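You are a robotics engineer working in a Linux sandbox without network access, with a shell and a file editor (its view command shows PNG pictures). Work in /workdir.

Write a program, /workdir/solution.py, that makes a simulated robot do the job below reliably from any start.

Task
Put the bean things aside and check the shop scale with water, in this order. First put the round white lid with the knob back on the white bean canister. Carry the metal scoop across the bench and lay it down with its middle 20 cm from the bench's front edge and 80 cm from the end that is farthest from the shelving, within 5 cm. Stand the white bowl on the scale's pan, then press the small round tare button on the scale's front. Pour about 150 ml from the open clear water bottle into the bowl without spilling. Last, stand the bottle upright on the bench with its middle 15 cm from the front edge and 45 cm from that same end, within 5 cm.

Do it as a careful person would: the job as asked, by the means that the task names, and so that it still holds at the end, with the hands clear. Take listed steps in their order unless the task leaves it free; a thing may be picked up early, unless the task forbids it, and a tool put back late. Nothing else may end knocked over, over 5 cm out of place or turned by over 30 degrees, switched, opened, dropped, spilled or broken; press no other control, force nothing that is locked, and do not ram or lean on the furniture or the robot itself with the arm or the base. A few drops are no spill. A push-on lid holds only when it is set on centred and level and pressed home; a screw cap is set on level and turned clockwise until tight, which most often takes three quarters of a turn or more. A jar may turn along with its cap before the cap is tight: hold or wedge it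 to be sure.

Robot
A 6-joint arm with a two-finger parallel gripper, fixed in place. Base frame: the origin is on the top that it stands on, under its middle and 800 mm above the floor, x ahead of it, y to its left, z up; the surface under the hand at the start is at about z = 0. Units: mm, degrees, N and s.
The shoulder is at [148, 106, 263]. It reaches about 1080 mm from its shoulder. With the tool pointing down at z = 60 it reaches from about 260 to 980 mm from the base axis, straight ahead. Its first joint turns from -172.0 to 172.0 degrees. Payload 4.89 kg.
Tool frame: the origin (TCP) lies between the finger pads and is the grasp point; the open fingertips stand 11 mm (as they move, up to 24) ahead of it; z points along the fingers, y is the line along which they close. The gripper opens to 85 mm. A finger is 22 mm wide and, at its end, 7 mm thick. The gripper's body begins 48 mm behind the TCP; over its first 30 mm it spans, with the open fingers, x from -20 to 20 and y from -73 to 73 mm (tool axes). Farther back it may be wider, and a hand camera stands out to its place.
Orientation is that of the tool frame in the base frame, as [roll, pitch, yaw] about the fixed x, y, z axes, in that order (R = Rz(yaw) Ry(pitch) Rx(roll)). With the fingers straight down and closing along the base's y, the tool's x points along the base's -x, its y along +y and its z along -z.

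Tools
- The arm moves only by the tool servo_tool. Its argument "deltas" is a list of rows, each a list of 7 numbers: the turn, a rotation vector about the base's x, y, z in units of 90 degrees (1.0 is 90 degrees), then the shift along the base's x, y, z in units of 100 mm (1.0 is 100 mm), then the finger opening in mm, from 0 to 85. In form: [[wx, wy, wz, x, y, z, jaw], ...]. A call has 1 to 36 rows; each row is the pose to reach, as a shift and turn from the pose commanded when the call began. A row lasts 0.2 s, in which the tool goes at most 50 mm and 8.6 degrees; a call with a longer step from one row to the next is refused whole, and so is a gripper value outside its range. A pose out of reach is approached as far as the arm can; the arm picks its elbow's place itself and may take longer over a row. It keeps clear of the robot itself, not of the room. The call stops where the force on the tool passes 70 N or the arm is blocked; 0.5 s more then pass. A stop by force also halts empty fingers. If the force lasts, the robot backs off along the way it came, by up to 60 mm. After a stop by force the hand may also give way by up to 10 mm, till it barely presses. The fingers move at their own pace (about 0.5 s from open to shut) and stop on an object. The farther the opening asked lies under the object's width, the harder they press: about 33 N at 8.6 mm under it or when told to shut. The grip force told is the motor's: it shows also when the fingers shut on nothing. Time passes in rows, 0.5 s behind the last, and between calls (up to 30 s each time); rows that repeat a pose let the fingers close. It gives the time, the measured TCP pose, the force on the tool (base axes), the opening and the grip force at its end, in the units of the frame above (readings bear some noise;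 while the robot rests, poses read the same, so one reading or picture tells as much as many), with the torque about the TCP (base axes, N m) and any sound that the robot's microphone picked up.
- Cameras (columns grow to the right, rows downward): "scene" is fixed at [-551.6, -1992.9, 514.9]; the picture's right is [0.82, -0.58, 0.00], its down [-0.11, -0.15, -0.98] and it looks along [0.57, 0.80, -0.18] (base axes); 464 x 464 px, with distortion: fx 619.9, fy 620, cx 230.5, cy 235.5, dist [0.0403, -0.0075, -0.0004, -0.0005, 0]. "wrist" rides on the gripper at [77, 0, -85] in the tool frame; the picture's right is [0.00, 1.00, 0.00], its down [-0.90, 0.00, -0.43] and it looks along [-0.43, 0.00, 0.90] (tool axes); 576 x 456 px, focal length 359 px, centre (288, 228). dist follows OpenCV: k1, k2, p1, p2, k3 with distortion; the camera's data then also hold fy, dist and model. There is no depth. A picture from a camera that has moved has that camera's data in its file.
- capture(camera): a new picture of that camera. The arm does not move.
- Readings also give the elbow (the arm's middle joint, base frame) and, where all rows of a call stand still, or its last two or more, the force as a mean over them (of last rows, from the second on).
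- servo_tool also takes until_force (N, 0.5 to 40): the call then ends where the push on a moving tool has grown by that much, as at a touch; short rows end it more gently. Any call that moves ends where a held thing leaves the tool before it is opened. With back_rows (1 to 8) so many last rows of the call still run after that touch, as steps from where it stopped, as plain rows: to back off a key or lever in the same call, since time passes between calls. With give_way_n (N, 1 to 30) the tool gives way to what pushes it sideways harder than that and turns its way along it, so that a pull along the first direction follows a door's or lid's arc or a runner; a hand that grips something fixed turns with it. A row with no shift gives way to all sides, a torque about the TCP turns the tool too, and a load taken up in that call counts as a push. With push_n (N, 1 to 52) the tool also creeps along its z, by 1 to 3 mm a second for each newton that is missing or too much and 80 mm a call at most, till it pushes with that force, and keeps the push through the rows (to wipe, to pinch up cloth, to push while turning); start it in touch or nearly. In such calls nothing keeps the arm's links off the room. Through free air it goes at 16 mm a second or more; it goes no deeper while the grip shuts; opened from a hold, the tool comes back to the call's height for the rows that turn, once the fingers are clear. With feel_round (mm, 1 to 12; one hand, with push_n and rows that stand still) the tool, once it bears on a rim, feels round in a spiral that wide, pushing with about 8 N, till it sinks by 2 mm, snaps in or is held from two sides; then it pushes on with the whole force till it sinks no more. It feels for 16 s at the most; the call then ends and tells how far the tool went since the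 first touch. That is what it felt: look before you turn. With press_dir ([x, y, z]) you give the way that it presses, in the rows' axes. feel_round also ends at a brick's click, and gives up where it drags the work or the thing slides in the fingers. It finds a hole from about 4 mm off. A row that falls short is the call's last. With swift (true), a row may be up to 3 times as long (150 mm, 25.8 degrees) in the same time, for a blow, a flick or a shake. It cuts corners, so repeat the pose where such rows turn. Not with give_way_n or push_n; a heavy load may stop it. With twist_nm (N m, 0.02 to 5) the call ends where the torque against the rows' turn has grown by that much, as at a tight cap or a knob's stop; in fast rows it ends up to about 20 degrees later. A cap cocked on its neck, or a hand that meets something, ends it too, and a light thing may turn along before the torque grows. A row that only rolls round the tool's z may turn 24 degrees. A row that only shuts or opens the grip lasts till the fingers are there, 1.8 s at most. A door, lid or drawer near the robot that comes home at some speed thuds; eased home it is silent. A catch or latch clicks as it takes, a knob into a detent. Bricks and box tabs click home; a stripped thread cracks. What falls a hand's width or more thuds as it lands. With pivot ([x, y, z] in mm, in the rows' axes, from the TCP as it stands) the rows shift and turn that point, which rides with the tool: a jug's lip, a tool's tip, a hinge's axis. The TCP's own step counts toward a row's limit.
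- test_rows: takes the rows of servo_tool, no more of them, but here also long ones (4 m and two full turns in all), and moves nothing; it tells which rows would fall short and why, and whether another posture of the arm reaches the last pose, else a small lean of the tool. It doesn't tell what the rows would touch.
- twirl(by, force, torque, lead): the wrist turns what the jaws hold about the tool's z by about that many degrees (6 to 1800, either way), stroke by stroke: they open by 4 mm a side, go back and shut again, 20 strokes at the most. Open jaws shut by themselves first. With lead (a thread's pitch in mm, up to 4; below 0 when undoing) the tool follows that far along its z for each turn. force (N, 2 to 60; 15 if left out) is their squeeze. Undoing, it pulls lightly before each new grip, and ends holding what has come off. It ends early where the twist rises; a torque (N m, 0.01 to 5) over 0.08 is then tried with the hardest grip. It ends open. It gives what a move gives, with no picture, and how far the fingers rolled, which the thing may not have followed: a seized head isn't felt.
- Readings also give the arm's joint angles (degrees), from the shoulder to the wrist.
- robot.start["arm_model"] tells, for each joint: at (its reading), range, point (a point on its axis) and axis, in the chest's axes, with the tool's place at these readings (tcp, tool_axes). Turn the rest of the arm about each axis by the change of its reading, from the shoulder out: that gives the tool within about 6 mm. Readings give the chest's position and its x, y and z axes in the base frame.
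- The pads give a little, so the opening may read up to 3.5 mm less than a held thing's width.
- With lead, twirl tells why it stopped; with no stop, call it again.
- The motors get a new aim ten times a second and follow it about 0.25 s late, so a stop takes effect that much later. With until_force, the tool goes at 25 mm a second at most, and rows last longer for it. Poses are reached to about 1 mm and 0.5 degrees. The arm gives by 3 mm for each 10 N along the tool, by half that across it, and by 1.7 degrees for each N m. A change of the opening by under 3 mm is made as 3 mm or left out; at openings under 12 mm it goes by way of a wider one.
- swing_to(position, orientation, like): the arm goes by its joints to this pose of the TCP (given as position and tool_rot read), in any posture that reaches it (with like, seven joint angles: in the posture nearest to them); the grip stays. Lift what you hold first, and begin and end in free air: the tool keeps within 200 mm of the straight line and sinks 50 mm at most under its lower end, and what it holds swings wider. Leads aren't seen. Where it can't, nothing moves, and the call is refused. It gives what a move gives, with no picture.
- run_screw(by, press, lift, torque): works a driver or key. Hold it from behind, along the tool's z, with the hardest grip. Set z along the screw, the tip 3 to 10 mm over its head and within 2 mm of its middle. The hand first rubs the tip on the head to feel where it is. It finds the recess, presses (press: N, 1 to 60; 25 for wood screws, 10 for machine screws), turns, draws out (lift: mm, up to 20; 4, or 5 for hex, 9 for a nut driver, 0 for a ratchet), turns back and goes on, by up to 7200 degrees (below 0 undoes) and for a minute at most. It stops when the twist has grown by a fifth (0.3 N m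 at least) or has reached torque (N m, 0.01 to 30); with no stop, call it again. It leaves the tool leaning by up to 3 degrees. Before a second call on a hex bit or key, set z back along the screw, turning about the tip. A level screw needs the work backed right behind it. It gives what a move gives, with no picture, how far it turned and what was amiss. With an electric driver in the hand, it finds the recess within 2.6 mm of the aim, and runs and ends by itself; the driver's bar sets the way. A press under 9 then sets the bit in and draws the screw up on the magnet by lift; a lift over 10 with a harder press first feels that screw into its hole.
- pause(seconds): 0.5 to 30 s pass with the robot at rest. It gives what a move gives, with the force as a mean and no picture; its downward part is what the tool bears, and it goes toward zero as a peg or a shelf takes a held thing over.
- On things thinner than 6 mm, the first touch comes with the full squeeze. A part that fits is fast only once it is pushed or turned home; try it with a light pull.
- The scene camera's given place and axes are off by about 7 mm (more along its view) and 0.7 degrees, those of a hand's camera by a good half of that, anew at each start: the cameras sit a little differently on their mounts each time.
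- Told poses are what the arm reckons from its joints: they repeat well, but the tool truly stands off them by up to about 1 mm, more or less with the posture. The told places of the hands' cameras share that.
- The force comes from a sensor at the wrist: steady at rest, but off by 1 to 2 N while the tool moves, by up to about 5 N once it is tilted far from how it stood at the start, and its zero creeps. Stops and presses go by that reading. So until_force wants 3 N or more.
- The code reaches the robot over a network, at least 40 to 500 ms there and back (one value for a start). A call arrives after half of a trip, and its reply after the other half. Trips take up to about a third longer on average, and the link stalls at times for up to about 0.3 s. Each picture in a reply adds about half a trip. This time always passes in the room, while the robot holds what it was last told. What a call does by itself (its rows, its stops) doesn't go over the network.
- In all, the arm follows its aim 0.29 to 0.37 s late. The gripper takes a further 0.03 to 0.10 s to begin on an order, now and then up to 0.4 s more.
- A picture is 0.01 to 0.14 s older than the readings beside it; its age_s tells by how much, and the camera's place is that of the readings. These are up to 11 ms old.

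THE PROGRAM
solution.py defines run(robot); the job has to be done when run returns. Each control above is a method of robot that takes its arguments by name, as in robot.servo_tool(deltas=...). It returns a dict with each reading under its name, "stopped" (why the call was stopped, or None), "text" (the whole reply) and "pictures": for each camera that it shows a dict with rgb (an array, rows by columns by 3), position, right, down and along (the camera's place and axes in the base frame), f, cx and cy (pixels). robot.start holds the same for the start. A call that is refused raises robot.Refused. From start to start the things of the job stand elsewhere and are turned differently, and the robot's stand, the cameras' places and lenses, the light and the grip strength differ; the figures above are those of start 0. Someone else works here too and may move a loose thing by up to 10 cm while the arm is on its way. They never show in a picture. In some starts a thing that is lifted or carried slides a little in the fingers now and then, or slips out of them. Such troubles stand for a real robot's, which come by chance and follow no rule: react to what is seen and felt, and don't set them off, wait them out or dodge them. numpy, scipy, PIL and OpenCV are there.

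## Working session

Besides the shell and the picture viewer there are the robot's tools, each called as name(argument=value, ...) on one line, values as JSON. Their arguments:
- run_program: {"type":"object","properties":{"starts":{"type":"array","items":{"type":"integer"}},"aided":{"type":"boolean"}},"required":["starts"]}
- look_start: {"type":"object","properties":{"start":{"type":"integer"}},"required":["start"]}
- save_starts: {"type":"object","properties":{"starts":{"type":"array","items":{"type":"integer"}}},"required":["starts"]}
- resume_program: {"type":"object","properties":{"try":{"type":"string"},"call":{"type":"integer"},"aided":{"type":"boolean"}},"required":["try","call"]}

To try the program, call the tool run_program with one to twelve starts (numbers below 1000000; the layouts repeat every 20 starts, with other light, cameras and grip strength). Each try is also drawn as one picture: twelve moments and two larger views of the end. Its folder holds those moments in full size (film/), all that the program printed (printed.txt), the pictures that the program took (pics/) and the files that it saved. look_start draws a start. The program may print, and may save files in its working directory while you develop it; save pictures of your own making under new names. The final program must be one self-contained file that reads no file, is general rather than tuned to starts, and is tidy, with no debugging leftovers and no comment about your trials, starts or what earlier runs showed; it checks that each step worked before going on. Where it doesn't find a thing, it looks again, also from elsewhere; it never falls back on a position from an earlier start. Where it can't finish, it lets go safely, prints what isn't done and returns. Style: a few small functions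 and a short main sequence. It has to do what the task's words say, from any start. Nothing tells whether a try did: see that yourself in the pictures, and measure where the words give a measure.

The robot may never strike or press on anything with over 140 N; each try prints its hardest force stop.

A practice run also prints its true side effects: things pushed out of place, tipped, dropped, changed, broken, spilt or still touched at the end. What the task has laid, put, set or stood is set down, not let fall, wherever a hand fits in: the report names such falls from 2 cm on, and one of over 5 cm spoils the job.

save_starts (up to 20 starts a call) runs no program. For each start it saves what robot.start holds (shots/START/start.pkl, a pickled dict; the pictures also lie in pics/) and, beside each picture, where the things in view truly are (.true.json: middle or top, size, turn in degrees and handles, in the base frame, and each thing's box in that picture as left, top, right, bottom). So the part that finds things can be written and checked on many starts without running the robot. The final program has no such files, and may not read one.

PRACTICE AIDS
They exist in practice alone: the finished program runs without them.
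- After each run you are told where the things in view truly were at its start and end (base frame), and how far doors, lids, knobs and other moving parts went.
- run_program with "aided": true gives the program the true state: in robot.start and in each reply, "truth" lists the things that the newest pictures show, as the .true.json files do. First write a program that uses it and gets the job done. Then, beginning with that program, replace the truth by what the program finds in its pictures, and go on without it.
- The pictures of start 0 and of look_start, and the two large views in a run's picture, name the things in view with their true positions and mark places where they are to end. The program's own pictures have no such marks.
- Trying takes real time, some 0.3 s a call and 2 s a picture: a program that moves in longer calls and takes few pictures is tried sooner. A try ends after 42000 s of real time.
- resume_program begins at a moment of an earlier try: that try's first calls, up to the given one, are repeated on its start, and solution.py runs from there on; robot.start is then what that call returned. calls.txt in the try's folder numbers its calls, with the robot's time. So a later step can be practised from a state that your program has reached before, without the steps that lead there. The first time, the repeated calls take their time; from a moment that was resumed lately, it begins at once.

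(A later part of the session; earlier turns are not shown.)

View /workdir/dev/sheet_scene0.png

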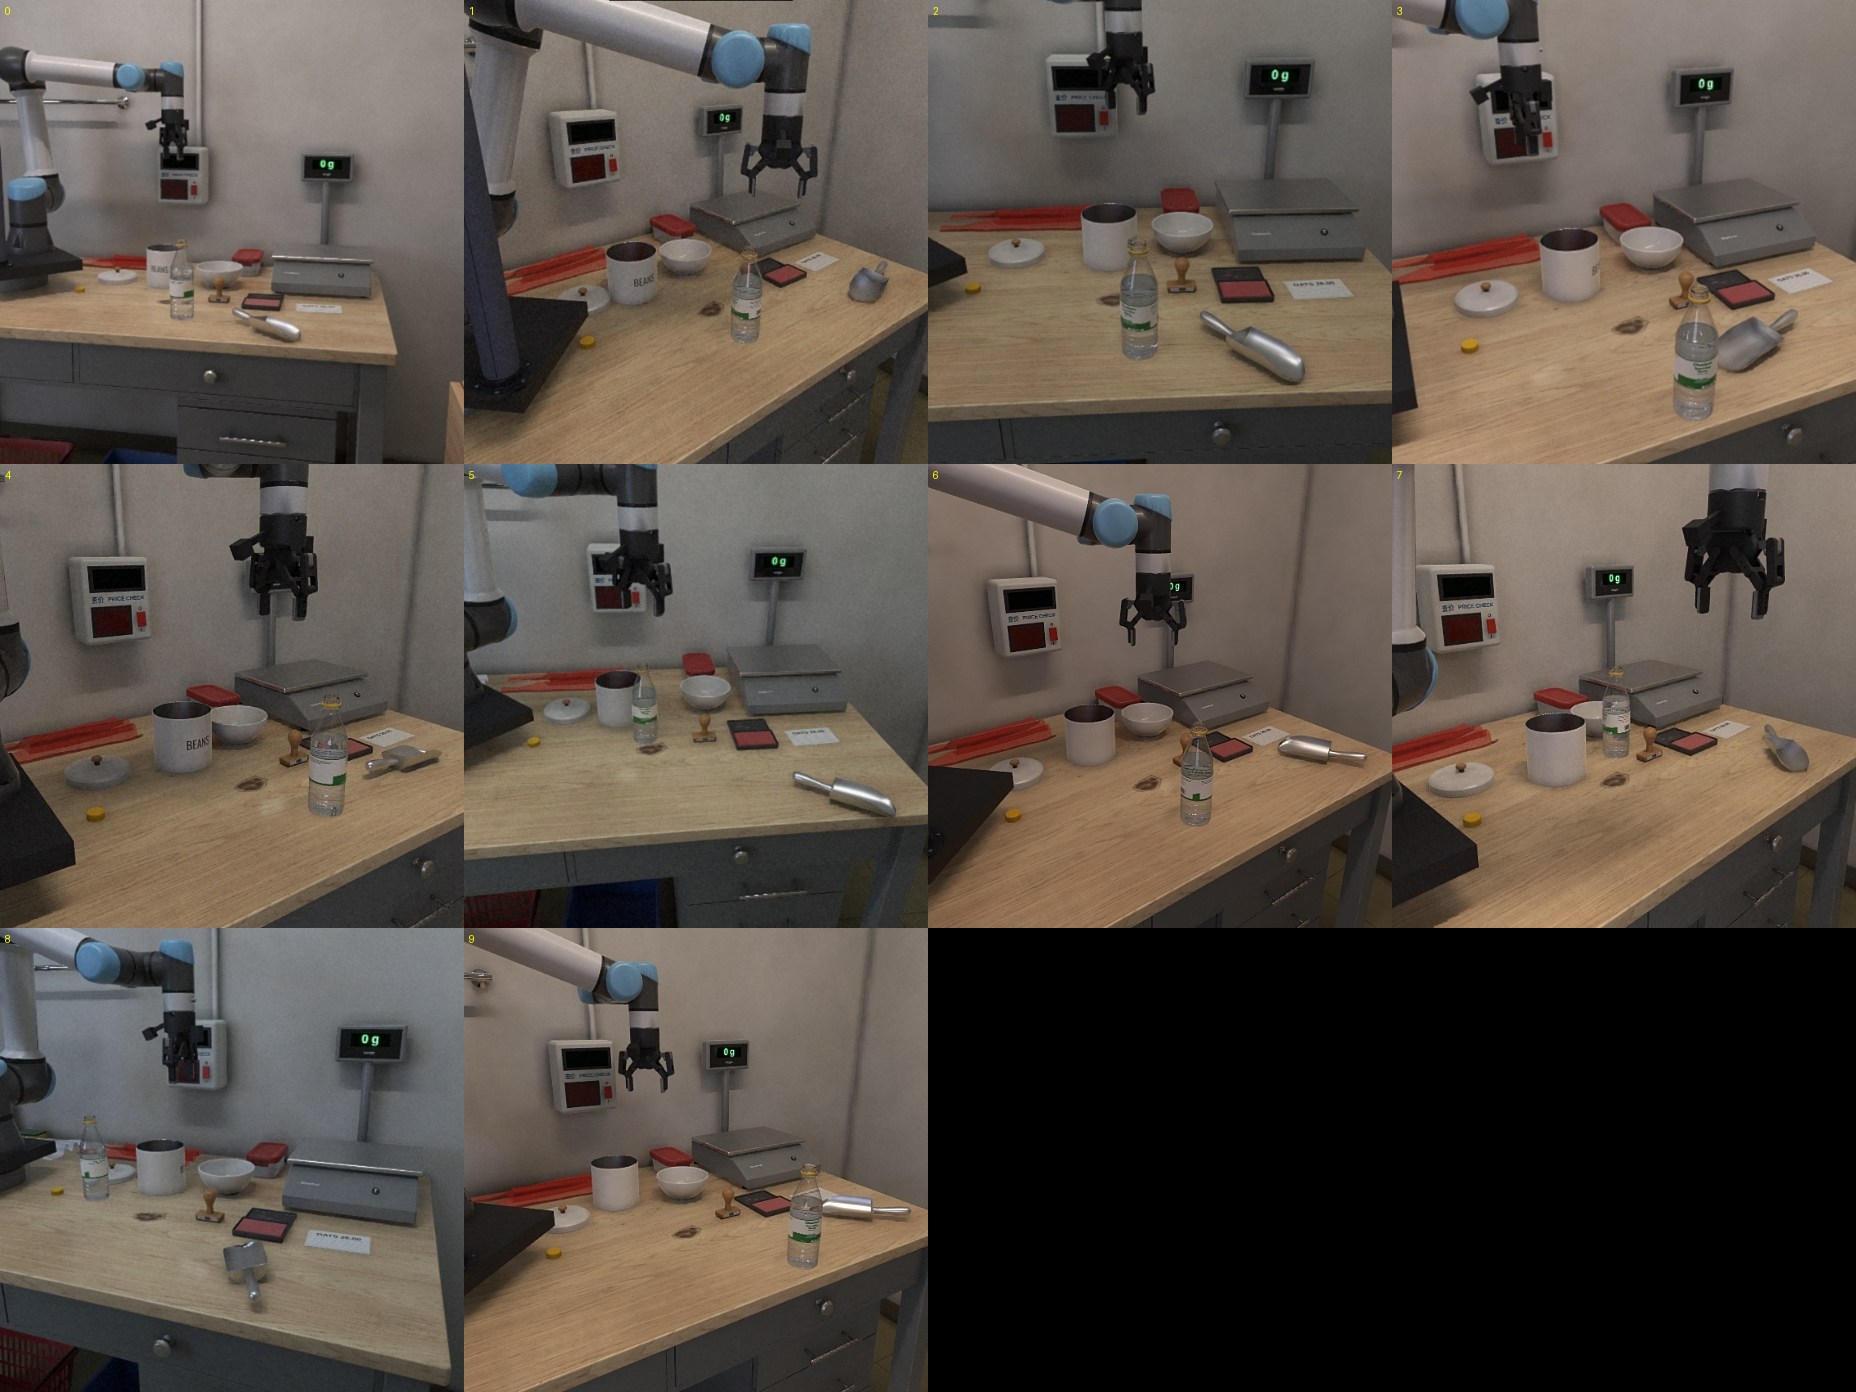

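View /workdir/dev/sheet_scene1.png

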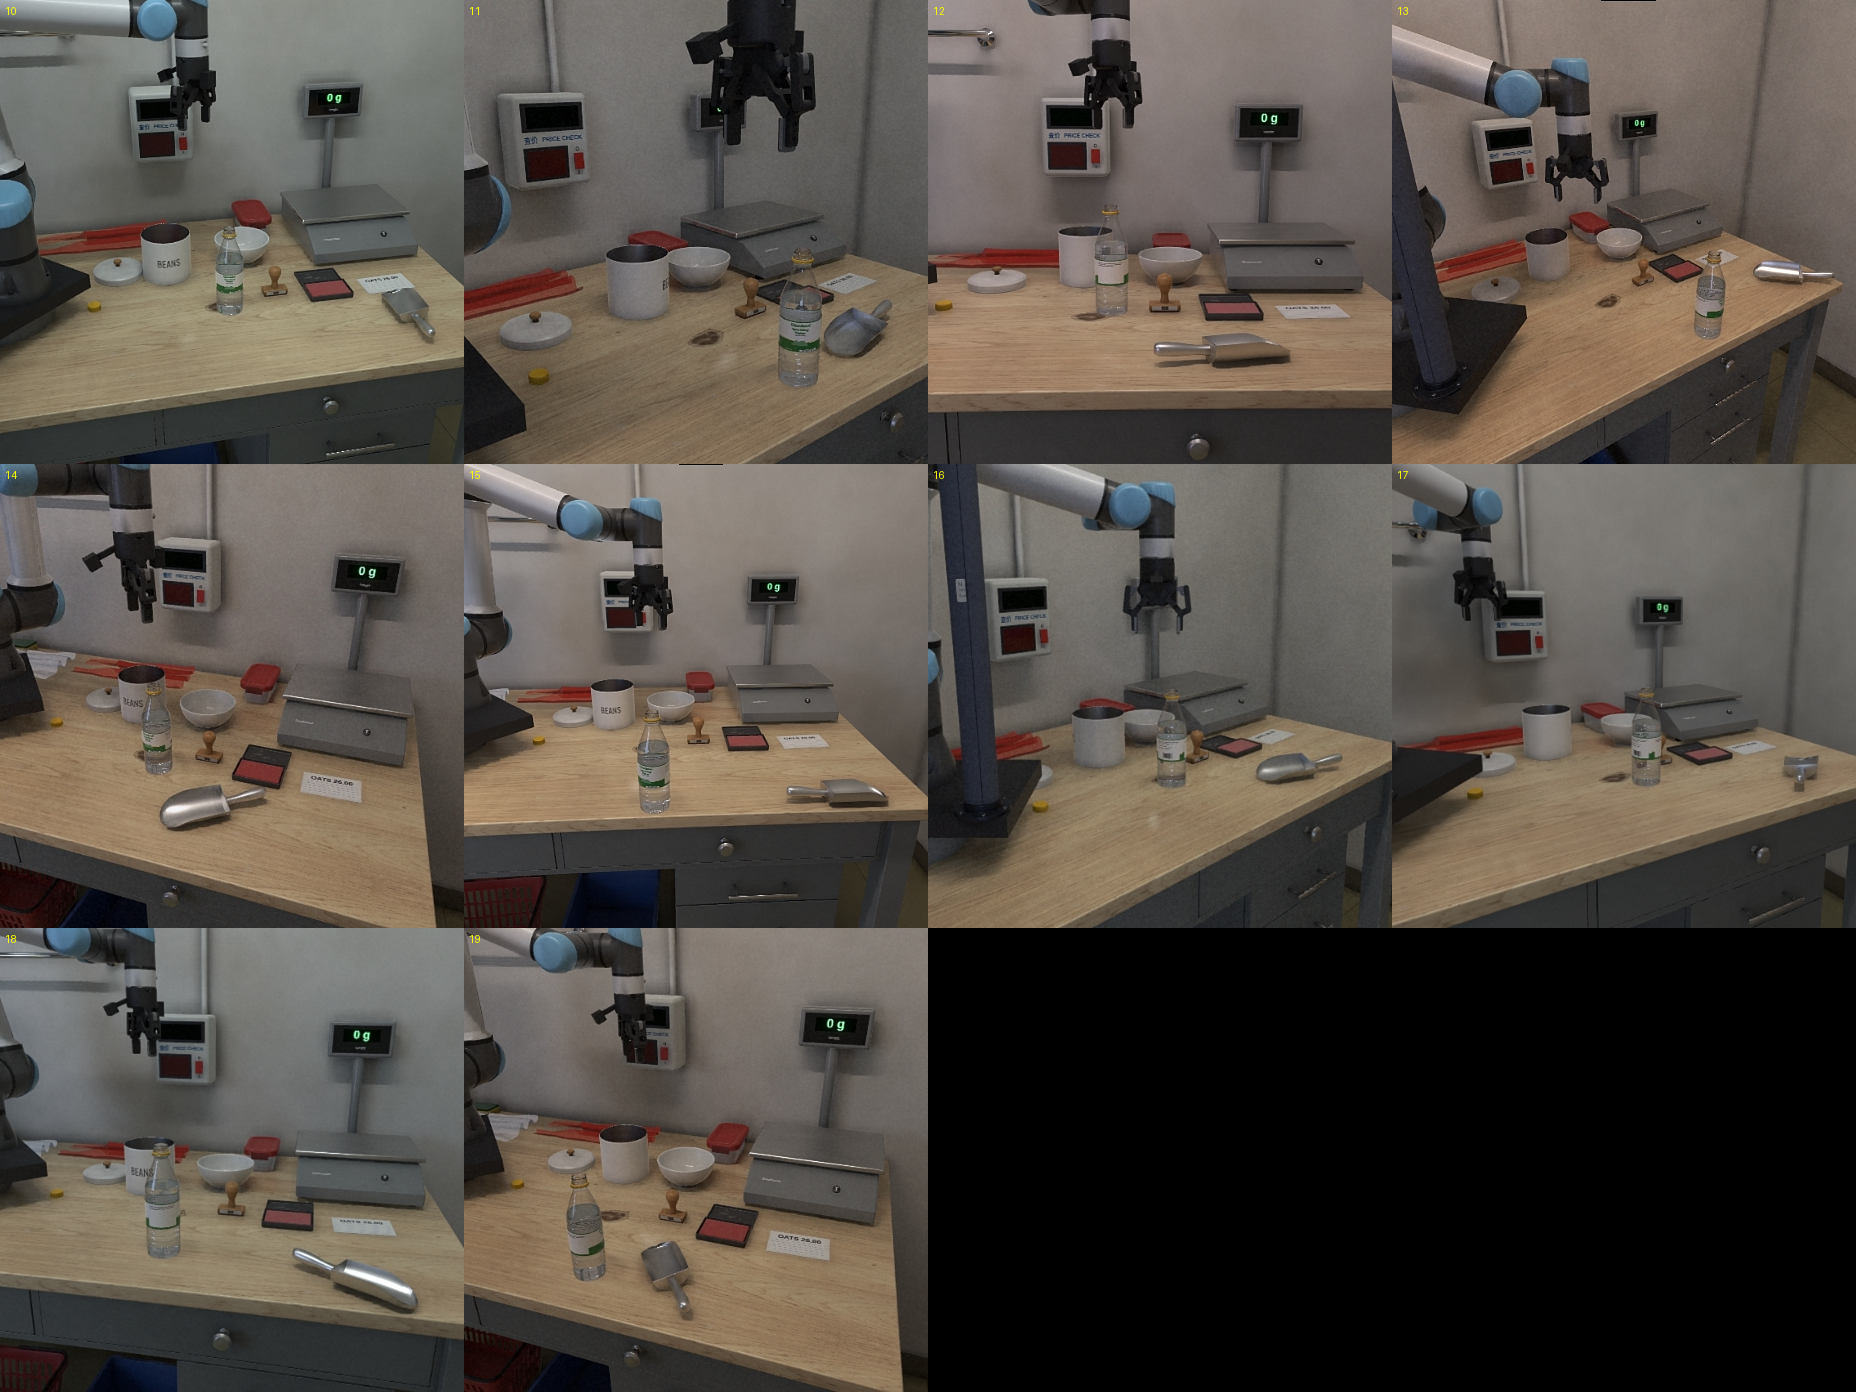

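View /workdir/dev/sheet_wrist0.png

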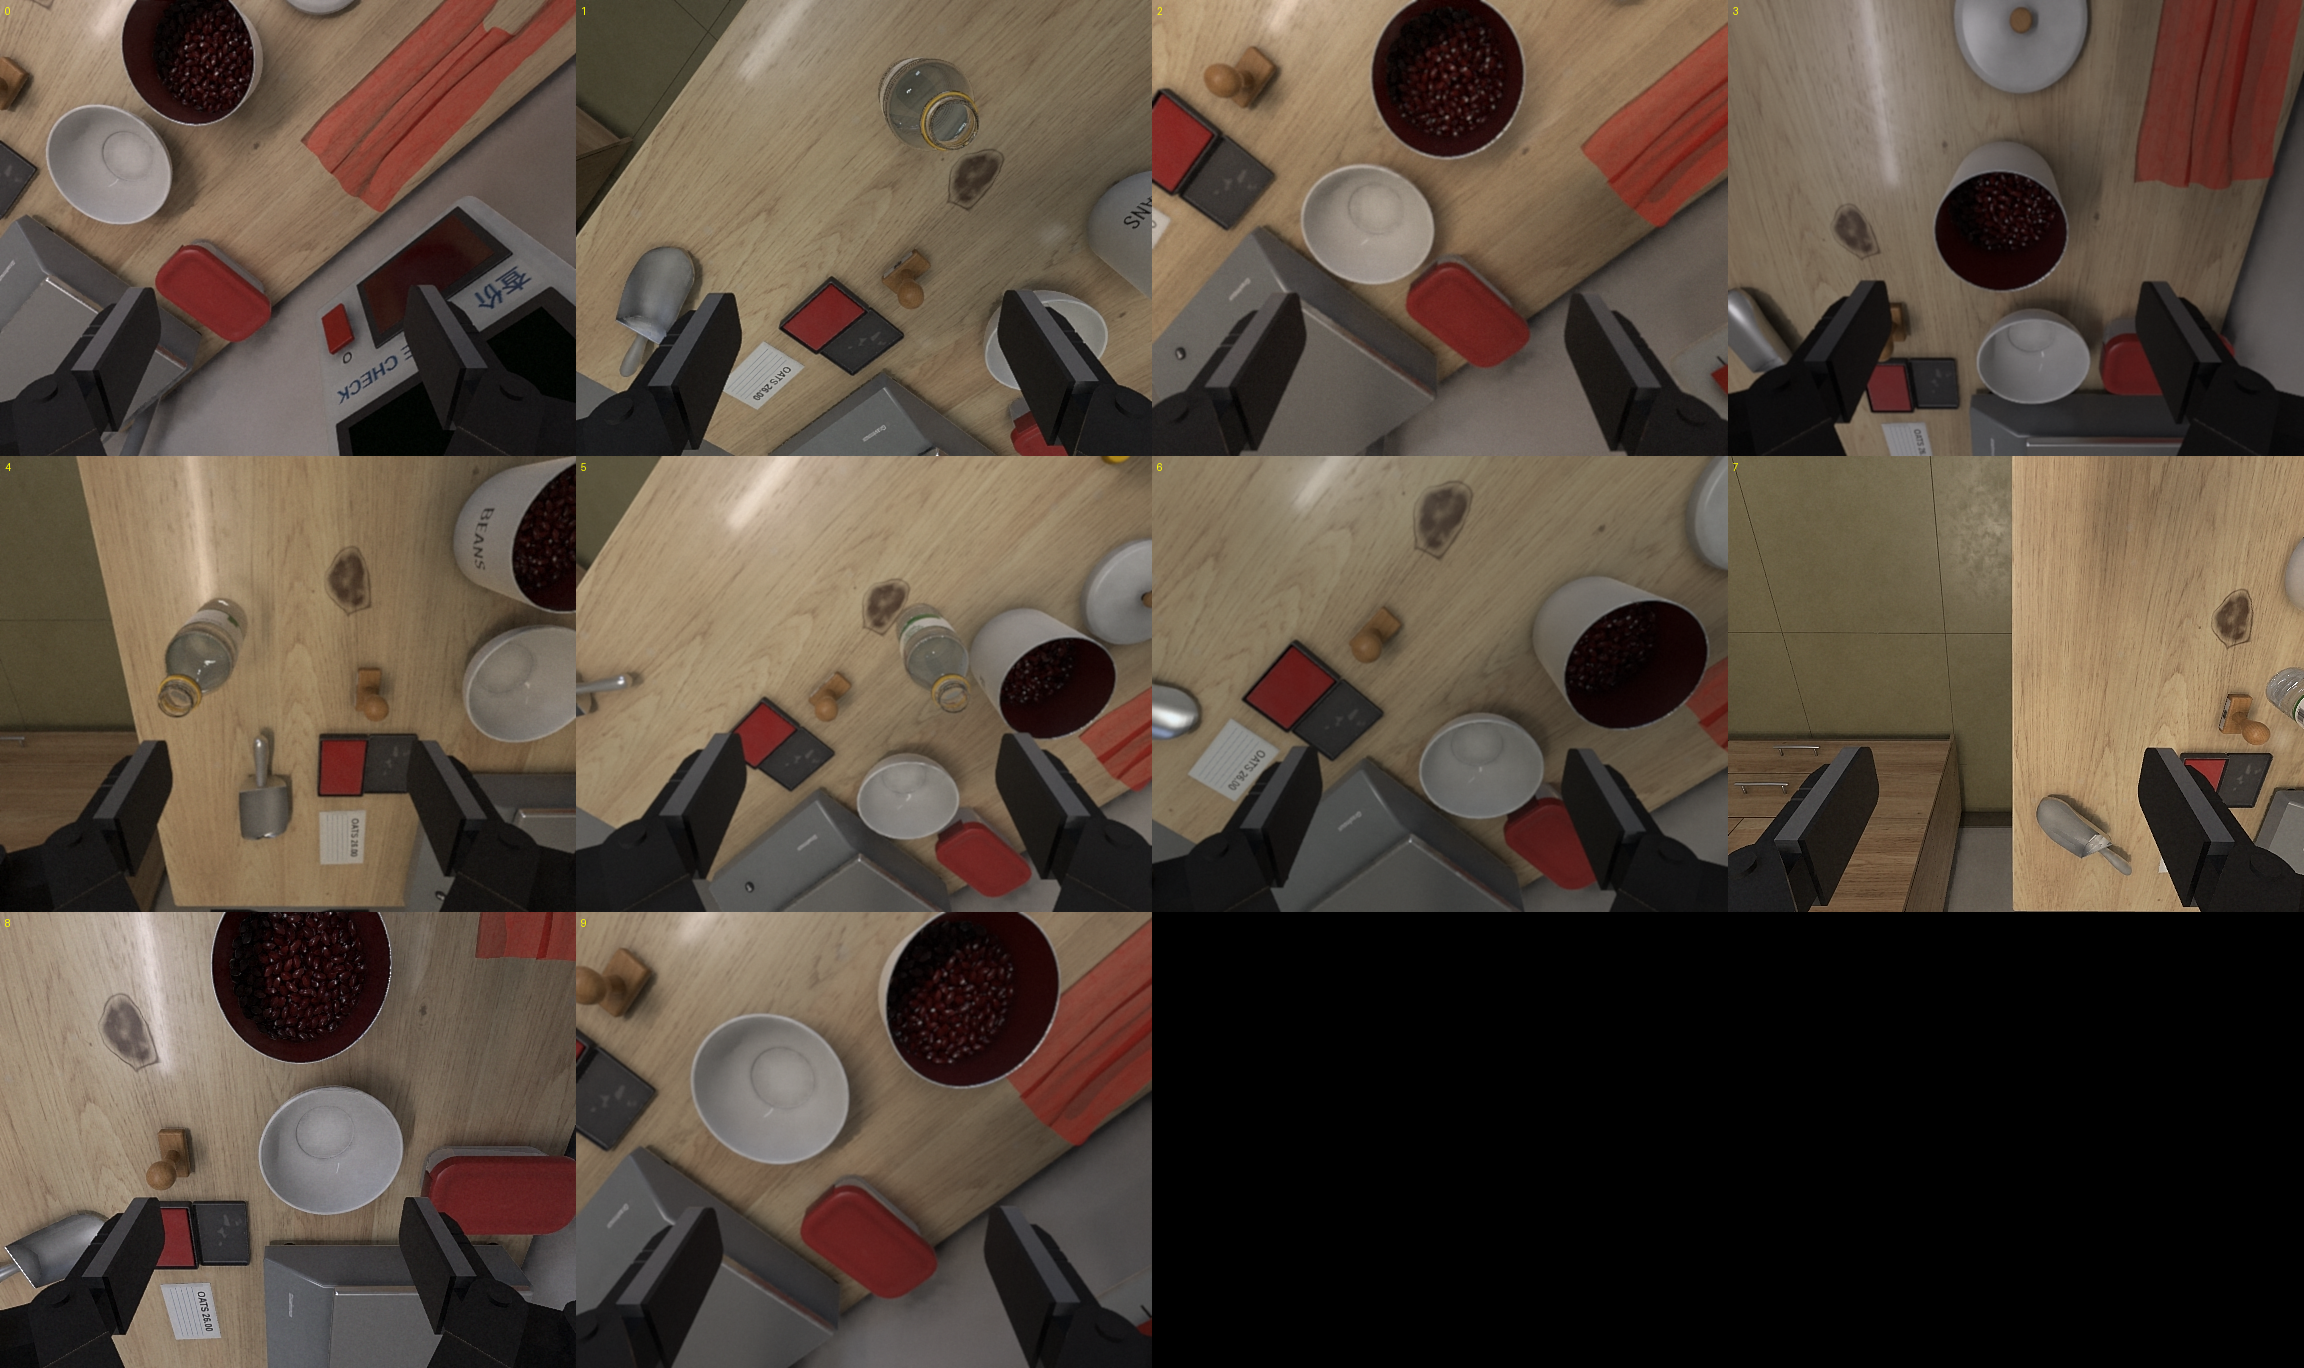

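```bash
cd /workdir; cat > dev/tab2.py <<'E'
import pickle, json, numpy as np
for s in range(20):
    d=pickle.load(open(f'shots/{s}/start.pkl','rb'))
    th={}
    for c in ('scene','wrist'):
        for t in json.load(open(f'shots/{s}/pics/000_{c}.true.json'))['things']:
            n=t['name']
            if n=='lid': n+=str(int(t['size'][0]))
            th[n]=t
    pan=th['shop scale pan']; a=np.radians(pan['yaw']); R=np.array([[np.cos(a),np.sin(a)],[-np.sin(a),np.cos(a)]])
    o=np.array(pan['top'][:2])-R.T@np.array([610,228])
    f=lambda p:np.round(R@(np.array(p[:2])-o)).astype(int).tolist()
    print(s,'yaw',pan['yaw'],'base',f([0,0]),'tcp',f(d['position']),'can',f(th['bean canister']['centre']),'bowl',f(th['cereal bowl']['centre']),'bottle',f(th['water bottle']['centre']),'scoop',f(th['flour scoop']['centre']),th['flour scoop']['yaw']-pan['yaw'],'cam',f(d['pictures']['scene']['position']))
    if s in(0,8,15):
        for n,t in th.items(): print('     ',n,f(t.get('centre',t.get('top'))),t.get('size'))
E
python3 dev/tab2.py
```

```text
0 yaw -45.0 base [-369, -7] tcp [107, 209] can [114, 89] bowl [290, 87] bottle [251, -246] scoop [481, -308] 145.0 cam [650, -1807]
      bean canister [114, 89] [126.0, 126.0, 120.0]
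      flour scoop [481, -308] [219.0, 75.0, 41.0]
      packing bench top [0, 0] [1584.0, 799.0]
      cereal bowl [290, 87] [150.0, 148.0, 68.0]
      shop scale pan [610, 228] [296.0, 220.0]
      shop scale tare button [671, 64] None
      water bottle [251, -246] [64.0, 64.0, 213.0]
      price checker switch [153, 311] None
      lid170 [350, 302] [170.0, 98.0, 17.0]
      lid132 [-57, 103] [132.0, 132.0, 44.0]
      plastic bag [-69, 303] None
1 yaw -45.0 base [-369, -7] tcp [234, -240] can [70, 78] bowl [254, 99] bottle [171, -237] scoop [606, -277] 16.0 cam [-401, -802]
2 yaw -45.0 base [-369, -57] tcp [211, 107] can [167, 73] bowl [341, 123] bottle [227, -285] scoop [416, -299] 131.0 cam [212, -1063]
3 yaw 0.0 base [-370, -57] tcp [49, 98] can [124, 85] bowl [340, 123] bottle [172, -362] scoop [372, -266] 17.0 cam [-210, -958]
4 yaw 0.0 base [-370, -57] tcp [182, -182] can [124, 67] bowl [290, 100] bottle [229, -266] scoop [493, -222] -180.0 cam [-358, -848]
5 yaw -45.0 base [-369, -7] tcp [172, -153] can [97, 66] bowl [348, 112] bottle [167, -58] scoop [585, -344] 148.0 cam [164, -1068]
6 yaw -45.0 base [-369, -7] tcp [234, -55] can [143, 97] bowl [341, 123] bottle [183, -278] scoop [619, -265] -63.0 cam [-348, -875]
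7 yaw 0.0 base [-370, -57] tcp [127, -404] can [110, 0] bowl [340, 123] bottle [278, -8] scoop [567, -276] 48.0 cam [-487, -824]
8 yaw 0.0 base [-370, -57] tcp [195, 58] can [120, 70] bowl [293, 105] bottle [-5, -47] scoop [475, -285] -65.0 cam [699, -986]
      bean canister [120, 70] [126.0, 126.0, 120.0]
      flour scoop [475, -285] [219.0, 75.0, 41.0]
      packing bench top [0, 0] [1584.0, 799.0]
      cereal bowl [293, 105] [150.0, 148.0, 68.0]
      shop scale pan [610, 228] [296.0, 220.0]
      shop scale tare button [670, 64] None
      water bottle [-5, -47] [64.0, 64.0, 213.0]
      price checker switch [153, 312] None
      rubber stamp [320, -77] [62.0, 32.0, 78.0]
      lid170 [350, 303] [170.0, 98.0, 17.0]
      lid132 [-57, 103] [132.0, 132.0, 44.0]
      food box [350, 303] [162.0, 90.0, 61.0]
      ink pad [450, -67] [110.0, 144.0, 16.0]
      lid32 [-120, -57] [32.0, 32.0, 13.0]
9 yaw -45.0 base [-370, -7] tcp [198, 134] can [103, 155] bowl [282, 98] bottle [320, -350] scoop [615, -259] -47.0 cam [-294, -943]
10 yaw 45.0 base [-320, -57] tcp [153, 66] can [70, 78] bowl [279, 113] bottle [196, -128] scoop [594, -250] -92.0 cam [-40, -1311]
11 yaw 0.0 base [-370, -57] tcp [56, -364] can [159, 89] bowl [340, 123] bottle [203, -311] scoop [416, -280] 12.0 cam [-416, -852]
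12 yaw -45.0 base [-369, -57] tcp [217, 6] can [144, 138] bowl [341, 123] bottle [216, -84] scoop [401, -310] 192.0 cam [285, -1090]
13 yaw -45.0 base [-320, -108] tcp [115, -90] can [119, 138] bowl [358, 108] bottle [309, -355] scoop [694, -312] -47.0 cam [-284, -893]
14 yaw -45.0 base [-370, -58] tcp [192, -129] can [69, 77] bowl [259, 80] bottle [222, -149] scoop [395, -250] 36.0 cam [627, -915]
15 yaw -45.0 base [-369, -57] tcp [195, 5] can [70, 78] bowl [246, 90] bottle [210, -370] scoop [595, -368] 182.0 cam [252, -1091]
      bean canister [70, 78] [126.0, 126.0, 120.0]
      flour scoop [595, -368] [219.0, 75.0, 41.0]
      packing bench top [0, 0] [1584.0, 799.0]
      cereal bowl [246, 90] [150.0, 148.0, 68.0]
      shop scale pan [610, 228] [296.0, 220.0]
      shop scale tare button [671, 64] None
      water bottle [210, -370] [64.0, 64.0, 213.0]
      price checker switch [153, 311] None
      rubber stamp [321, -77] [62.0, 32.0, 78.0]
      lid132 [-57, 103] [132.0, 132.0, 44.0]
      ink pad [451, -67] [110.0, 144.0, 16.0]
      lid170 [351, 303] [170.0, 98.0, 17.0]
      lid32 [-119, -57] [32.0, 32.0, 13.0]
      food box [351, 303] [162.0, 90.0, 61.0]
16 yaw -45.0 base [-370, -7] tcp [185, -77] can [153, 94] bowl [340, 123] bottle [164, -143] scoop [418, -312] -23.0 cam [-750, -1043]
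17 yaw -45.0 base [-370, -58] tcp [-7, 302] can [108, 140] bowl [340, 122] bottle [227, -167] scoop [558, -303] 219.0 cam [-274, -988]
18 yaw -45.0 base [-370, -58] tcp [53, 126] can [86, 46] bowl [275, 94] bottle [224, -284] scoop [567, -334] 155.0 cam [490, -1076]
19 yaw -45.0 base [-370, -58] tcp [127, 164] can [117, 96] bowl [290, 101] bottle [234, -307] scoop [390, -286] -53.0 cam [668, -945]
```

```bash
cd /workdir; cat > dev/lib0.py <<'E'
import numpy as np, cv2, pickle, json
from scipy.spatial.transform import Rotation as Rot, Slerp
def Rz(a): return Rot.from_euler('z',a,degrees=True).as_matrix()
def Ry(a): return Rot.from_euler('y',a,degrees=True).as_matrix()
def Rx(a): return Rot.from_euler('x',a,degrees=True).as_matrix()
def tool(head, lean=0, roll=0):
    # fingers down, camera behind (toward -heading); lean raises the fingers toward the heading
    return Rz(head)@Ry(-lean)@np.diag([-1.,1,-1])@Rz(roll)
class Arm:
    def __init__(s,robot):
        s.r=robot; s.last=robot.start; s.jaw=85.
        s.sync()
    def sync(s):
        s.p=np.array(s.last['position'],float); s.R=Rot.from_euler('xyz',s.last['tool_rot'],degrees=True).as_matrix()
    def go(s,p=None,R=None,jaw=None,step=40,turn=7,hold=0,**kw):
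        p=s.p if p is None else np.array(p,float); R=s.R if R is None else R
        if jaw is not None: s.jaw=jaw
        rv=Rot.from_matrix(R@s.R.T).as_rotvec(degrees=True)
        n=max(1,int(np.ceil(max(np.linalg.norm(p-s.p)/step,np.linalg.norm(rv)/turn))))
        p0,R0=s.p,s.R
        ts=[(i+1)/n for i in range(n)]+[1]*hold
        for k in range(0,len(ts),36):
            rows=[]
            for t in ts[k:k+36]:
                P=p0+t*(p-p0); Q=Rot.from_rotvec(rv*t,degrees=True).as_matrix()@R0
                rows.append([*(Rot.from_matrix(Q@s.R.T).as_rotvec(degrees=True)/90),*((P-s.p)/100),s.jaw])
            s.last=s.r.servo_tool(deltas=[[float(x) for x in r] for r in rows],**kw)
            s.p,s.R=P,Q
            if s.last['stopped']:
                print('STOPPED',s.last['stopped']); s.sync(); break
        return s.last
class Bench:
    def __init__(s,truth):
        pan=[t for t in truth if t['name']=='shop scale pan'][0]
        s.yaw=pan['yaw']; s.R=Rz(s.yaw); s.o=np.array([*pan['top'][:2],0])-s.R@np.array([610,228,0])
    def P(s,u,v,z=0): return s.o+s.R@np.array([u,v,z],float)
    def inv(s,p): return s.R.T@(np.array(p,float)-s.o)
def thing(truth,name,size=None):
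    for t in truth:
        if t['name']==name and (size is None or abs(t['size'][0]-size)<8): return t
def brief(r): return {k:v for k,v in r.items() if k not in('pictures','text','truth','arm_model')}
E
cat > dev/e1.py <<'E'
def run(robot):
    print([m for m in dir(robot) if not m.startswith('_')])
    tr=robot.start['truth']; print(type(tr), tr if not isinstance(tr,list) else len(tr))
    a=Arm(robot); B=Bench(tr)
    r=a.go(B.P(100,-50,450)); print(r['text']); print(list(r.keys()), list(r['pictures'].keys()))
    def shot(u,v,z,head=0,lean=0,roll=0):
        r=a.go(B.P(u,v,z),tool(B.yaw+head,lean,roll)); print((u,v,z,head,lean,roll),brief(r),list(r['pictures']))
        if 'wrist' not in r['pictures']: r=robot.capture(camera='wrist')
        return r
    r=shot(150,-50,600,0,-10); print(r['text'])
    shot(380,-50,520,0,-10)
    shot(20,100,250,0,-25)
    shot(190,90,300,0,-25)
    shot(360,90,280,0,-25)
    shot(330,-246,350,0,-25)
    shot(480,-250,300,0,0)
    shot(480,-308,180,0,0)
    shot(450,0,300,0,20)
    shot(520,50,250,30,30)
    for i in range(3): print(brief(robot.pause(seconds=2)))
E
cat dev/lib0.py dev/e1.py > solution.py
```

```text
(no output)
```

run_program(starts=[0], aided=true)

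```text
start 0: the program ran to its end; ended at 33 s after 24 calls; force stops 0; side effects: none; picture: runs/003_start0/film.png
truly, at the start (base frame, mm): bean canister middle [410.0, -274.0, 60.0], turned -51.0 degrees; flour scoop middle [389.0, -814.0, 21.0], turned 100.0 degrees; packing bench top top [267.0, -256.0, 0.0], turned -45.0 degrees; cereal bowl middle [533.0, -399.0, 34.0], turned 41.0 degrees; shop scale pan top [859.0, -526.0, 105.0], turned -45.0 degrees; shop scale tare button middle [786.0, -685.0, 64.0], slid to -0.0 (shut 0.0, open 2.0); water bottle middle [270.0, -608.0, 107.0], turned 47.0 degrees; price checker switch middle [595.0, -144.0, 284.0], turned to -7.0 degrees (shut -7.0, open 7.0); lid middle [728.0, -290.0, 59.0], turned 45.0 degrees; lid middle [299.0, -143.0, 22.0], turned -45.0 degrees; plastic bag middle [432.0, 7.0, 12.0], its own corners [[510.0, -166.0, 20.0], [614.0, -46.0, 24.0], [315.0, 189.0, 11.0], [232.0, 103.0, 18.0]], 68% lying open
truly, at the end (base frame, mm): bean canister middle [410.0, -274.0, 60.0], turned -51.0 degrees; flour scoop middle [389.0, -814.0, 21.0], turned 100.0 degrees; packing bench top top [267.0, -256.0, 0.0], turned -45.0 degrees; cereal bowl middle [533.0, -399.0, 34.0], turned 41.0 degrees; shop scale pan top [859.0, -526.0, 105.0], turned -45.0 degrees; shop scale tare button middle [786.0, -685.0, 64.0], slid to -0.0 (shut 0.0, open 2.0); water bottle middle [270.0, -608.0, 107.0], turned 47.0 degrees; shop scale middle [845.0, -541.0, 210.0], turned -45.0 degrees; ink pad middle [537.0, -622.0, 8.0], turned -45.0 degrees; price card middle [633.0, -753.0, 1.0], turned -42.0 degrees; rubber stamp middle [439.0, -537.0, 39.0], turned -45.0 degrees; lid middle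 [728.0, -290.0, 59.0], turned 45.0 degrees; food box middle [728.0, -290.0, 30.0], turned 45.0 degrees; right packing bench drawer middle [460.0, -569.0, -128.0], slid to 0.0 (shut 0.0, open 620.0); price checker switch middle [595.0, -144.0, 284.0], turned to -7.0 degrees (shut -7.0, open 7.0)
truly, parts that move: shop scale tare button slides from 0 (shut) to 2 (open) mm: -0 at the start, -0 to -0 on the way, -0 at the end; price checker switch turns from -7 (shut) to 7 (open) degrees: -7 at the start, -7 to -7 on the way, -7 at the end; right packing bench drawer slides from 0 (shut) to 620 (open) mm: 0 at the start, 0 to 0 on the way, 0 at the end
.8, 471.0], "joints allow a turn about the tool's z of": [200.0, -140.0], 'chest position': [-0.1, -0.1, 263.1], 'chest axes': [[1.0, -0.0001, 0.0], [0.0001, 1.0, 0.0], [0.0, 0.0, 1.0]]} []
(450, 0, 300, 0, 20, 0) {'stopped': None, 'time_s': 23.3, 'position': [578.7, -568.8, 301.5], 'tool_rot': [-179.7, 20.2, 134.9], 'force': [0.3, 0.2, -0.6], 'moment': [-0.03, 0.0, 0.01], 'opening': 85.1, 'gripper_force': 0.1, 'joint angles': [-59.1, 29.8, 0.0, 80.6, 130.1, 85.5, -13.2], 'elbow': [175.0, -178.0, 631.9], "joints allow a turn about the tool's z of": [180.0, -160.0], 'chest position': [-0.1, -0.1, 263.1], 'chest axes': [[1.0, 0.0001, 0.0], [-0.0001, 1.0, 0.0], [0.0, 0.0, 1.0]]} []
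(520, 50, 250, 30, 30, 0) {'stopped': None, 'time_s': 25.2, 'position': [663.6, -583.1, 252.4], 'tool_rot': [179.9, 30.0, 164.9], 'force': [0.0, 0.4, -1.8], 'moment': [-0.07, -0.11, 0.02], 'opening': 85.1, 'gripper_force': 0.0, 'joint angles': [-59.1, 40.3, 0.0, 74.4, 137.2, 69.6, -39.9], 'elbow': [207.1, -232.1, 586.9], "joints allow a turn about the tool's z of": [210.0, -130.0], 'chest position': [-0.1, -0.1, 263.1], 'chest axes': [[1.0, 0.0, 0.0], [0.0, 1.0, 0.0], [0.0, 0.0, 1.0]]} []
{'stopped': None, 'time_s': 28.0, 'position': [663.8, -582.9, 251.9], 'tool_rot': [179.9, 30.0, 164.8], 'force': [-0.3, 0.5, -1.4], 'mean force': [-0.15, 0.49, -1.51], 'moment': [-0.08, -0.12, 0.01], 'opening': 85.1, 'gripper_force': 0.1, 'joint angles': [-59.1, 40.3, 0.0, 74.4, 137.3, 69.6, -39.8], 'elbow': [207.1, -232.1, 586.9], 'chest position': [-0.1, -0.1, 263.1], 'chest axes': [[1.0, 0.0, 0.0], [0.0, 1.0, 0.0], [0.0, 0.0, 1.0]]}
{'stopped': None, 'time_s': 30.6, 'position': [663.8, -582.9, 251.9], 'tool_rot': [179.9, 30.0, 164.8], 'force': [-0.4, 0.5, -1.5], 'mean force': [-0.15, 0.49, -1.5], 'moment': [-0.08, -0.13, 0.02], 'opening': 85.1, 'gripper_force': 0.2, 'joint angles': [-59.1, 40.3, 0.0, 74.4, 137.3, 69.6, -39.8], 'elbow': [207.1, -232.1, 586.9], 'chest position': [-0.1, -0.1, 263.1], 'chest axes': [[1.0, 0.0, 0.0], [0.0, 1.0, 0.0], [0.0, 0.0, 1.0]]}
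{'stopped': None, 'time_s': 33.2, 'position': [663.8, -582.9, 251.9], 'tool_rot': [179.9, 30.0, 164.8], 'force': [-0.1, 0.5, -1.6], 'mean force': [-0.16, 0.48, -1.46], 'moment': [-0.09, -0.1, 0.01], 'opening': 85.1, 'gripper_force': 0.1, 'joint angles': [-59.1, 40.3, 0.0, 74.4, 137.3, 69.6, -39.8], 'elbow': [207.1, -232.1, 586.9], 'chest position': [-0.1, -0.1, 263.1], 'chest axes': [[1.0, 0.0, 0.0], [0.0, 1.0, 0.0], [0.0, 0.0, 1.0]]}
```

```bash
cd /workdir; ls -R runs/003_start0 | head -60; cut -c1-420 runs/003_start0/printed.txt | head -42; head -8 runs/003_start0/calls.txt | cut -c1-200
cat > dev/sheet.py <<'E'
import sys,glob
from PIL import Image, ImageDraw
def sheet(files,out,cols=3,scale=1.0):
    ims=[Image.open(f).convert('RGB') for f in files]
    W=int(max(i.width for i in ims)*scale);H=int(max(i.height for i in ims)*scale)
    S=Image.new('RGB',(W*min(cols,len(ims)),H*((len(ims)+cols-1)//cols)))
    for k,(im,f) in enumerate(zip(ims,files)):
        im=im.resize((int(im.width*scale),int(im.height*scale)),Image.LANCZOS)
        ImageDraw.Draw(im).text((4,4),'/'.join(f.replace('/pics','').split('/')[-2:]),fill=(255,255,0))
        S.paste(im,((k%cols)*W,(k//cols)*H))
    S.save(out)
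if __name__=='__main__':
    sheet(sys.argv[4:],sys.argv[1],int(sys.argv[2]),float(sys.argv[3]))
E
python3 dev/sheet.py dev/s.png 3 1 $(ls runs/003_start0/pics/*wrist.png | tail -10 | head -9)
```

```text
runs/003_start0:
calls.txt
film
film.png
pics
printed.txt
solution.py

runs/003_start0/film:
00_0s.png
01_7s.png
02_7s.png
03_12s.png
04_12s.png
05_19s.png
06_19s.png
07_25s.png
08_25s.png
09_31s.png
10_31s.png
11_33s.png

runs/003_start0/pics:
000_scene.json
000_scene.png
000_wrist.json
000_wrist.png
003_wrist.json
003_wrist.png
006_wrist.json
006_wrist.png
008_wrist.json
008_wrist.png
011_wrist.json
011_wrist.png
013_wrist.json
013_wrist.png
015_wrist.json
015_wrist.png
018_wrist.json
018_wrist.png
020_wrist.json
020_wrist.png
022_wrist.json
022_wrist.png
025_wrist.json
025_wrist.png
['Refused', 'start']
<class 'list'> 11
time_s: 2.2
position: [301.0, -362.1, 450.1]
tool_rot: [179.8, 0.1, 179.9]
force: [0.1, -0.3, -0.3]
moment: [0.05, 0.02, -0.01]
opening: 85.1
gripper_force: 0.0
joint angles: [-74.4, -10.6, 0.0, 98.9, 88.2, 89.8, -74.3]
elbow: [45.9, 77.0, 680.9]
joints allow a turn about the tool's z of: [250.0, -100.0]
chest position: [-0.1, -0.1, 263.1]
chest axes: [[1.0, -0.0001, 0.0], [0.0001, 1.0, 0.0], [0.0, 0.0, 1.0]]
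['stopped', 'text', 'time_s', 'position', 'tool_rot', 'force', 'moment', 'opening', 'gripper_force', 'joint angles', 'elbow', "joints allow a turn about the tool's z of", 'chest position', 'chest axes', 'truth', 'pictures'] []
(150, -50, 600, 0, -10, 0) {'stopped': None, 'time_s': 4.4, 'position': [337.0, -397.4, 599.6], 'tool_rot': [-179.8, -9.9, 135.0], 'force': [-0.2, -0.7, -0.1], 'moment': [0.11, -0.02, -0.04], 'opening': 85.1, 'gripper_force': 0.0, 'joint angles': [-69.0, 7.5, 0.0, 56.9, 55.4, 94.2, -23.7], 'elbow': [86.1, -49.1, 684.1], "joints allow a turn about the tool's z of": [190.0, -150.0], 'chest position': [-0.1, -0.1, 263.1
taken
(380, -50, 520, 0, -10, 0) {'stopped': None, 'time_s': 6.8, 'position': [494.6, -554.8, 521.6], 'tool_rot': [-179.8, -9.9, 135.0], 'force': [-1.1, -0.3, 0.1], 'moment': [0.05, -0.14, -0.02], 'opening': 85.1, 'gripper_force': 0.1, 'joint angles': [-61.8, 49.7, 0.0, 2.8, 43.1, 93.0, -16.6], 'elbow': [219.0, -282.9, 538.1], 'out of reach, approached as far as the arm can': 'row 7 (row 7: joint 3 at its end (1 is at the 
(20, 100, 250, 0, -25, 0) {'stopped': None, 'time_s': 10.3, 'position': [345.7, -194.7, 251.6], 'tool_rot': [179.9, -24.6, 134.9], 'force': [-0.8, -1.2, 0.0], 'moment': [0.15, -0.1, -0.09], 'opening': 85.1, 'gripper_force': 0.0, 'joint angles': [-54.3, -2.4, 0.0, 118.8, 92.1, 93.7, -8.3], 'elbow': [54.9, 18.1, 688.0], "joints allow a turn about the tool's z of": [180.0, -160.0], 'chest position': [-0.1, -0.1, 263.1],
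(190, 90, 300, 0, -25, 0) {'stopped': None, 'time_s': 12.3, 'position': [458.5, -321.0, 301.8], 'tool_rot': [179.9, -24.8, 134.9], 'force': [-1.1, -1.2, 0.5], 'moment': [0.13, -0.15, -0.12], 'opening': 85.1, 'gripper_force': 0.0, 'joint angles': [-52.6, 17.7, 0.0, 87.8, 80.9, 93.0, -6.8], 'elbow': [144.1, -98.1, 668.0], "joints allow a turn about the tool's z of": [180.0, -160.0], 'chest position': [-0.1, -0.1, 263.1
(360, 90, 280, 0, -25, 0) {'stopped': None, 'time_s': 14.3, 'position': [579.3, -441.3, 281.5], 'tool_rot': [180.0, -24.9, 134.9], 'force': [-1.3, -0.5, 0.4], 'moment': [0.04, -0.17, -0.09], 'opening': 85.1, 'gripper_force': 0.0, 'joint angles': [-50.8, 43.0, 0.0, 51.5, 69.7, 92.4, -5.2], 'elbow': [249.1, -219.9, 574.0], "joints allow a turn about the tool's z of": [180.0, -170.0], 'chest position': [-0.1, -0.1, 263.
(330, -246, 350, 0, -25, 0) {'stopped': None, 'time_s': 17.0, 'position': [320.0, -658.1, 351.2], 'tool_rot': [179.8, -24.7, 134.9], 'force': [-0.5, -0.8, 0.3], 'moment': [0.1, -0.05, -0.07], 'opening': 85.1, 'gripper_force': 0.0, 'joint angles': [-75.2, 46.7, 0.0, 35.3, 60.3, 101.9, -27.8], 'elbow': [146.0, -297.9, 554.2], "joints allow a turn about the tool's z of": [200.0, -140.0], 'chest position': [-0.1, -0.1, 2
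(480, -250, 300, 0, 0, 0) {'stopped': None, 'time_s': 18.8, 'position': [423.7, -767.2, 301.6], 'tool_rot': [179.8, -0.1, 135.1], 'force': [-0.3, -0.3, 0.0], 'moment': [0.02, -0.04, 0.02], 'opening': 85.1, 'gripper_force': 0.1, 'joint angles': [-73.7, 55.2, 0.0, 29.1, 84.1, 89.9, -28.8], 'elbow': [164.0, -333.1, 505.1], "joints allow a turn about the tool's z of": [200.0, -140.0], 'chest position': [-0.1, -0.1, 263.1
(480, -308, 180, 0, 0, 0) {'stopped': None, 'time_s': 20.5, 'position': [382.6, -808.2, 181.5], 'tool_rot': [179.8, 0.0, 135.1], 'force': [0.3, -0.2, 0.3], 'moment': [0.02, 0.05, 0.03], 'opening': 85.1, 'gripper_force': 0.0, 'joint angles': [-77.2, 60.8, 0.0, 36.1, 96.8, 89.8, -32.2], 'elbow': [148.8, -359.8, 471.0], "joints allow a turn about the tool's z of": [200.0, -140.0], 'chest position': [-0.1, -0.1, 263.1], 
(450, 0, 300, 0, 20, 0) {'stopped': None, 'time_s': 23.3, 'position': [578.7, -568.8, 301.5], 'tool_rot': [-179.7, 20.2, 134.9], 'force': [0.3, 0.2, -0.6], 'moment': [-0.03, 0.0, 0.01], 'opening': 85.1, 'gripper_force': 0.1, 'joint angles': [-59.1, 29.8, 0.0, 80.6, 130.1, 85.5, -13.2], 'elbow': [175.0, -178.0, 631.9], "joints allow a turn about the tool's z of": [180.0, -160.0], 'chest position': [-0.1, -0.1, 263.1],
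(520, 50, 250, 30, 30, 0) {'stopped': None, 'time_s': 25.2, 'position': [663.6, -583.1, 252.4], 'tool_rot': [179.9, 30.0, 164.9], 'force': [0.0, 0.4, -1.8], 'moment': [-0.07, -0.11, 0.02], 'opening': 85.1, 'gripper_force': 0.0, 'joint angles': [-59.1, 40.3, 0.0, 74.4, 137.2, 69.6, -39.9], 'elbow': [207.1, -232.1, 586.9], "joints allow a turn about the tool's z of": [210.0, -130.0], 'chest position': [-0.1, -0.1, 263.
{'stopped': None, 'time_s': 28.0, 'position': [663.8, -582.9, 251.9], 'tool_rot': [179.9, 30.0, 164.8], 'force': [-0.3, 0.5, -1.4], 'mean force': [-0.15, 0.49, -1.51], 'moment': [-0.08, -0.12, 0.01], 'opening': 85.1, 'gripper_force': 0.1, 'joint angles': [-59.1, 40.3, 0.0, 74.4, 137.3, 69.6, -39.8], 'elbow': [207.1, -232.1, 586.9], 'chest position': [-0.1, -0.1, 263.1], 'chest axes': [[1.0, 0.0, 0.0], [0.0, 1.0, 0.0]
{'stopped': None, 'time_s': 30.6, 'position': [663.8, -582.9, 251.9], 'tool_rot': [179.9, 30.0, 164.8], 'force': [-0.4, 0.5, -1.5], 'mean force': [-0.15, 0.49, -1.5], 'moment': [-0.08, -0.13, 0.02], 'opening': 85.1, 'gripper_force': 0.2, 'joint angles': [-59.1, 40.3, 0.0, 74.4, 137.3, 69.6, -39.8], 'elbow': [207.1, -232.1, 586.9], 'chest position': [-0.1, -0.1, 263.1], 'chest axes': [[1.0, 0.0, 0.0], [0.0, 1.0, 0.0],
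{'stopped': None, 'time_s': 33.2, 'position': [663.8, -582.9, 251.9], 'tool_rot': [179.9, 30.0, 164.8], 'force': [-0.1, 0.5, -1.6], 'mean force': [-0.16, 0.48, -1.46], 'moment': [-0.09, -0.1, 0.01], 'opening': 85.1, 'gripper_force': 0.1, 'joint angles': [-59.1, 40.3, 0.0, 74.4, 137.3, 69.6, -39.8], 'elbow': [207.1, -232.1, 586.9], 'chest position': [-0.1, -0.1, 263.1], 'chest axes': [[1.0, 0.0, 0.0], [0.0, 1.0, 0.0],
1 2.2 s servo_tool
2 4.4 s servo_tool
3 4.5 s capture
4 6.8 s servo_tool
5 6.9 s capture
6 10.3 s servo_tool
7 10.4 s capture
8 12.3 s servo_tool
```

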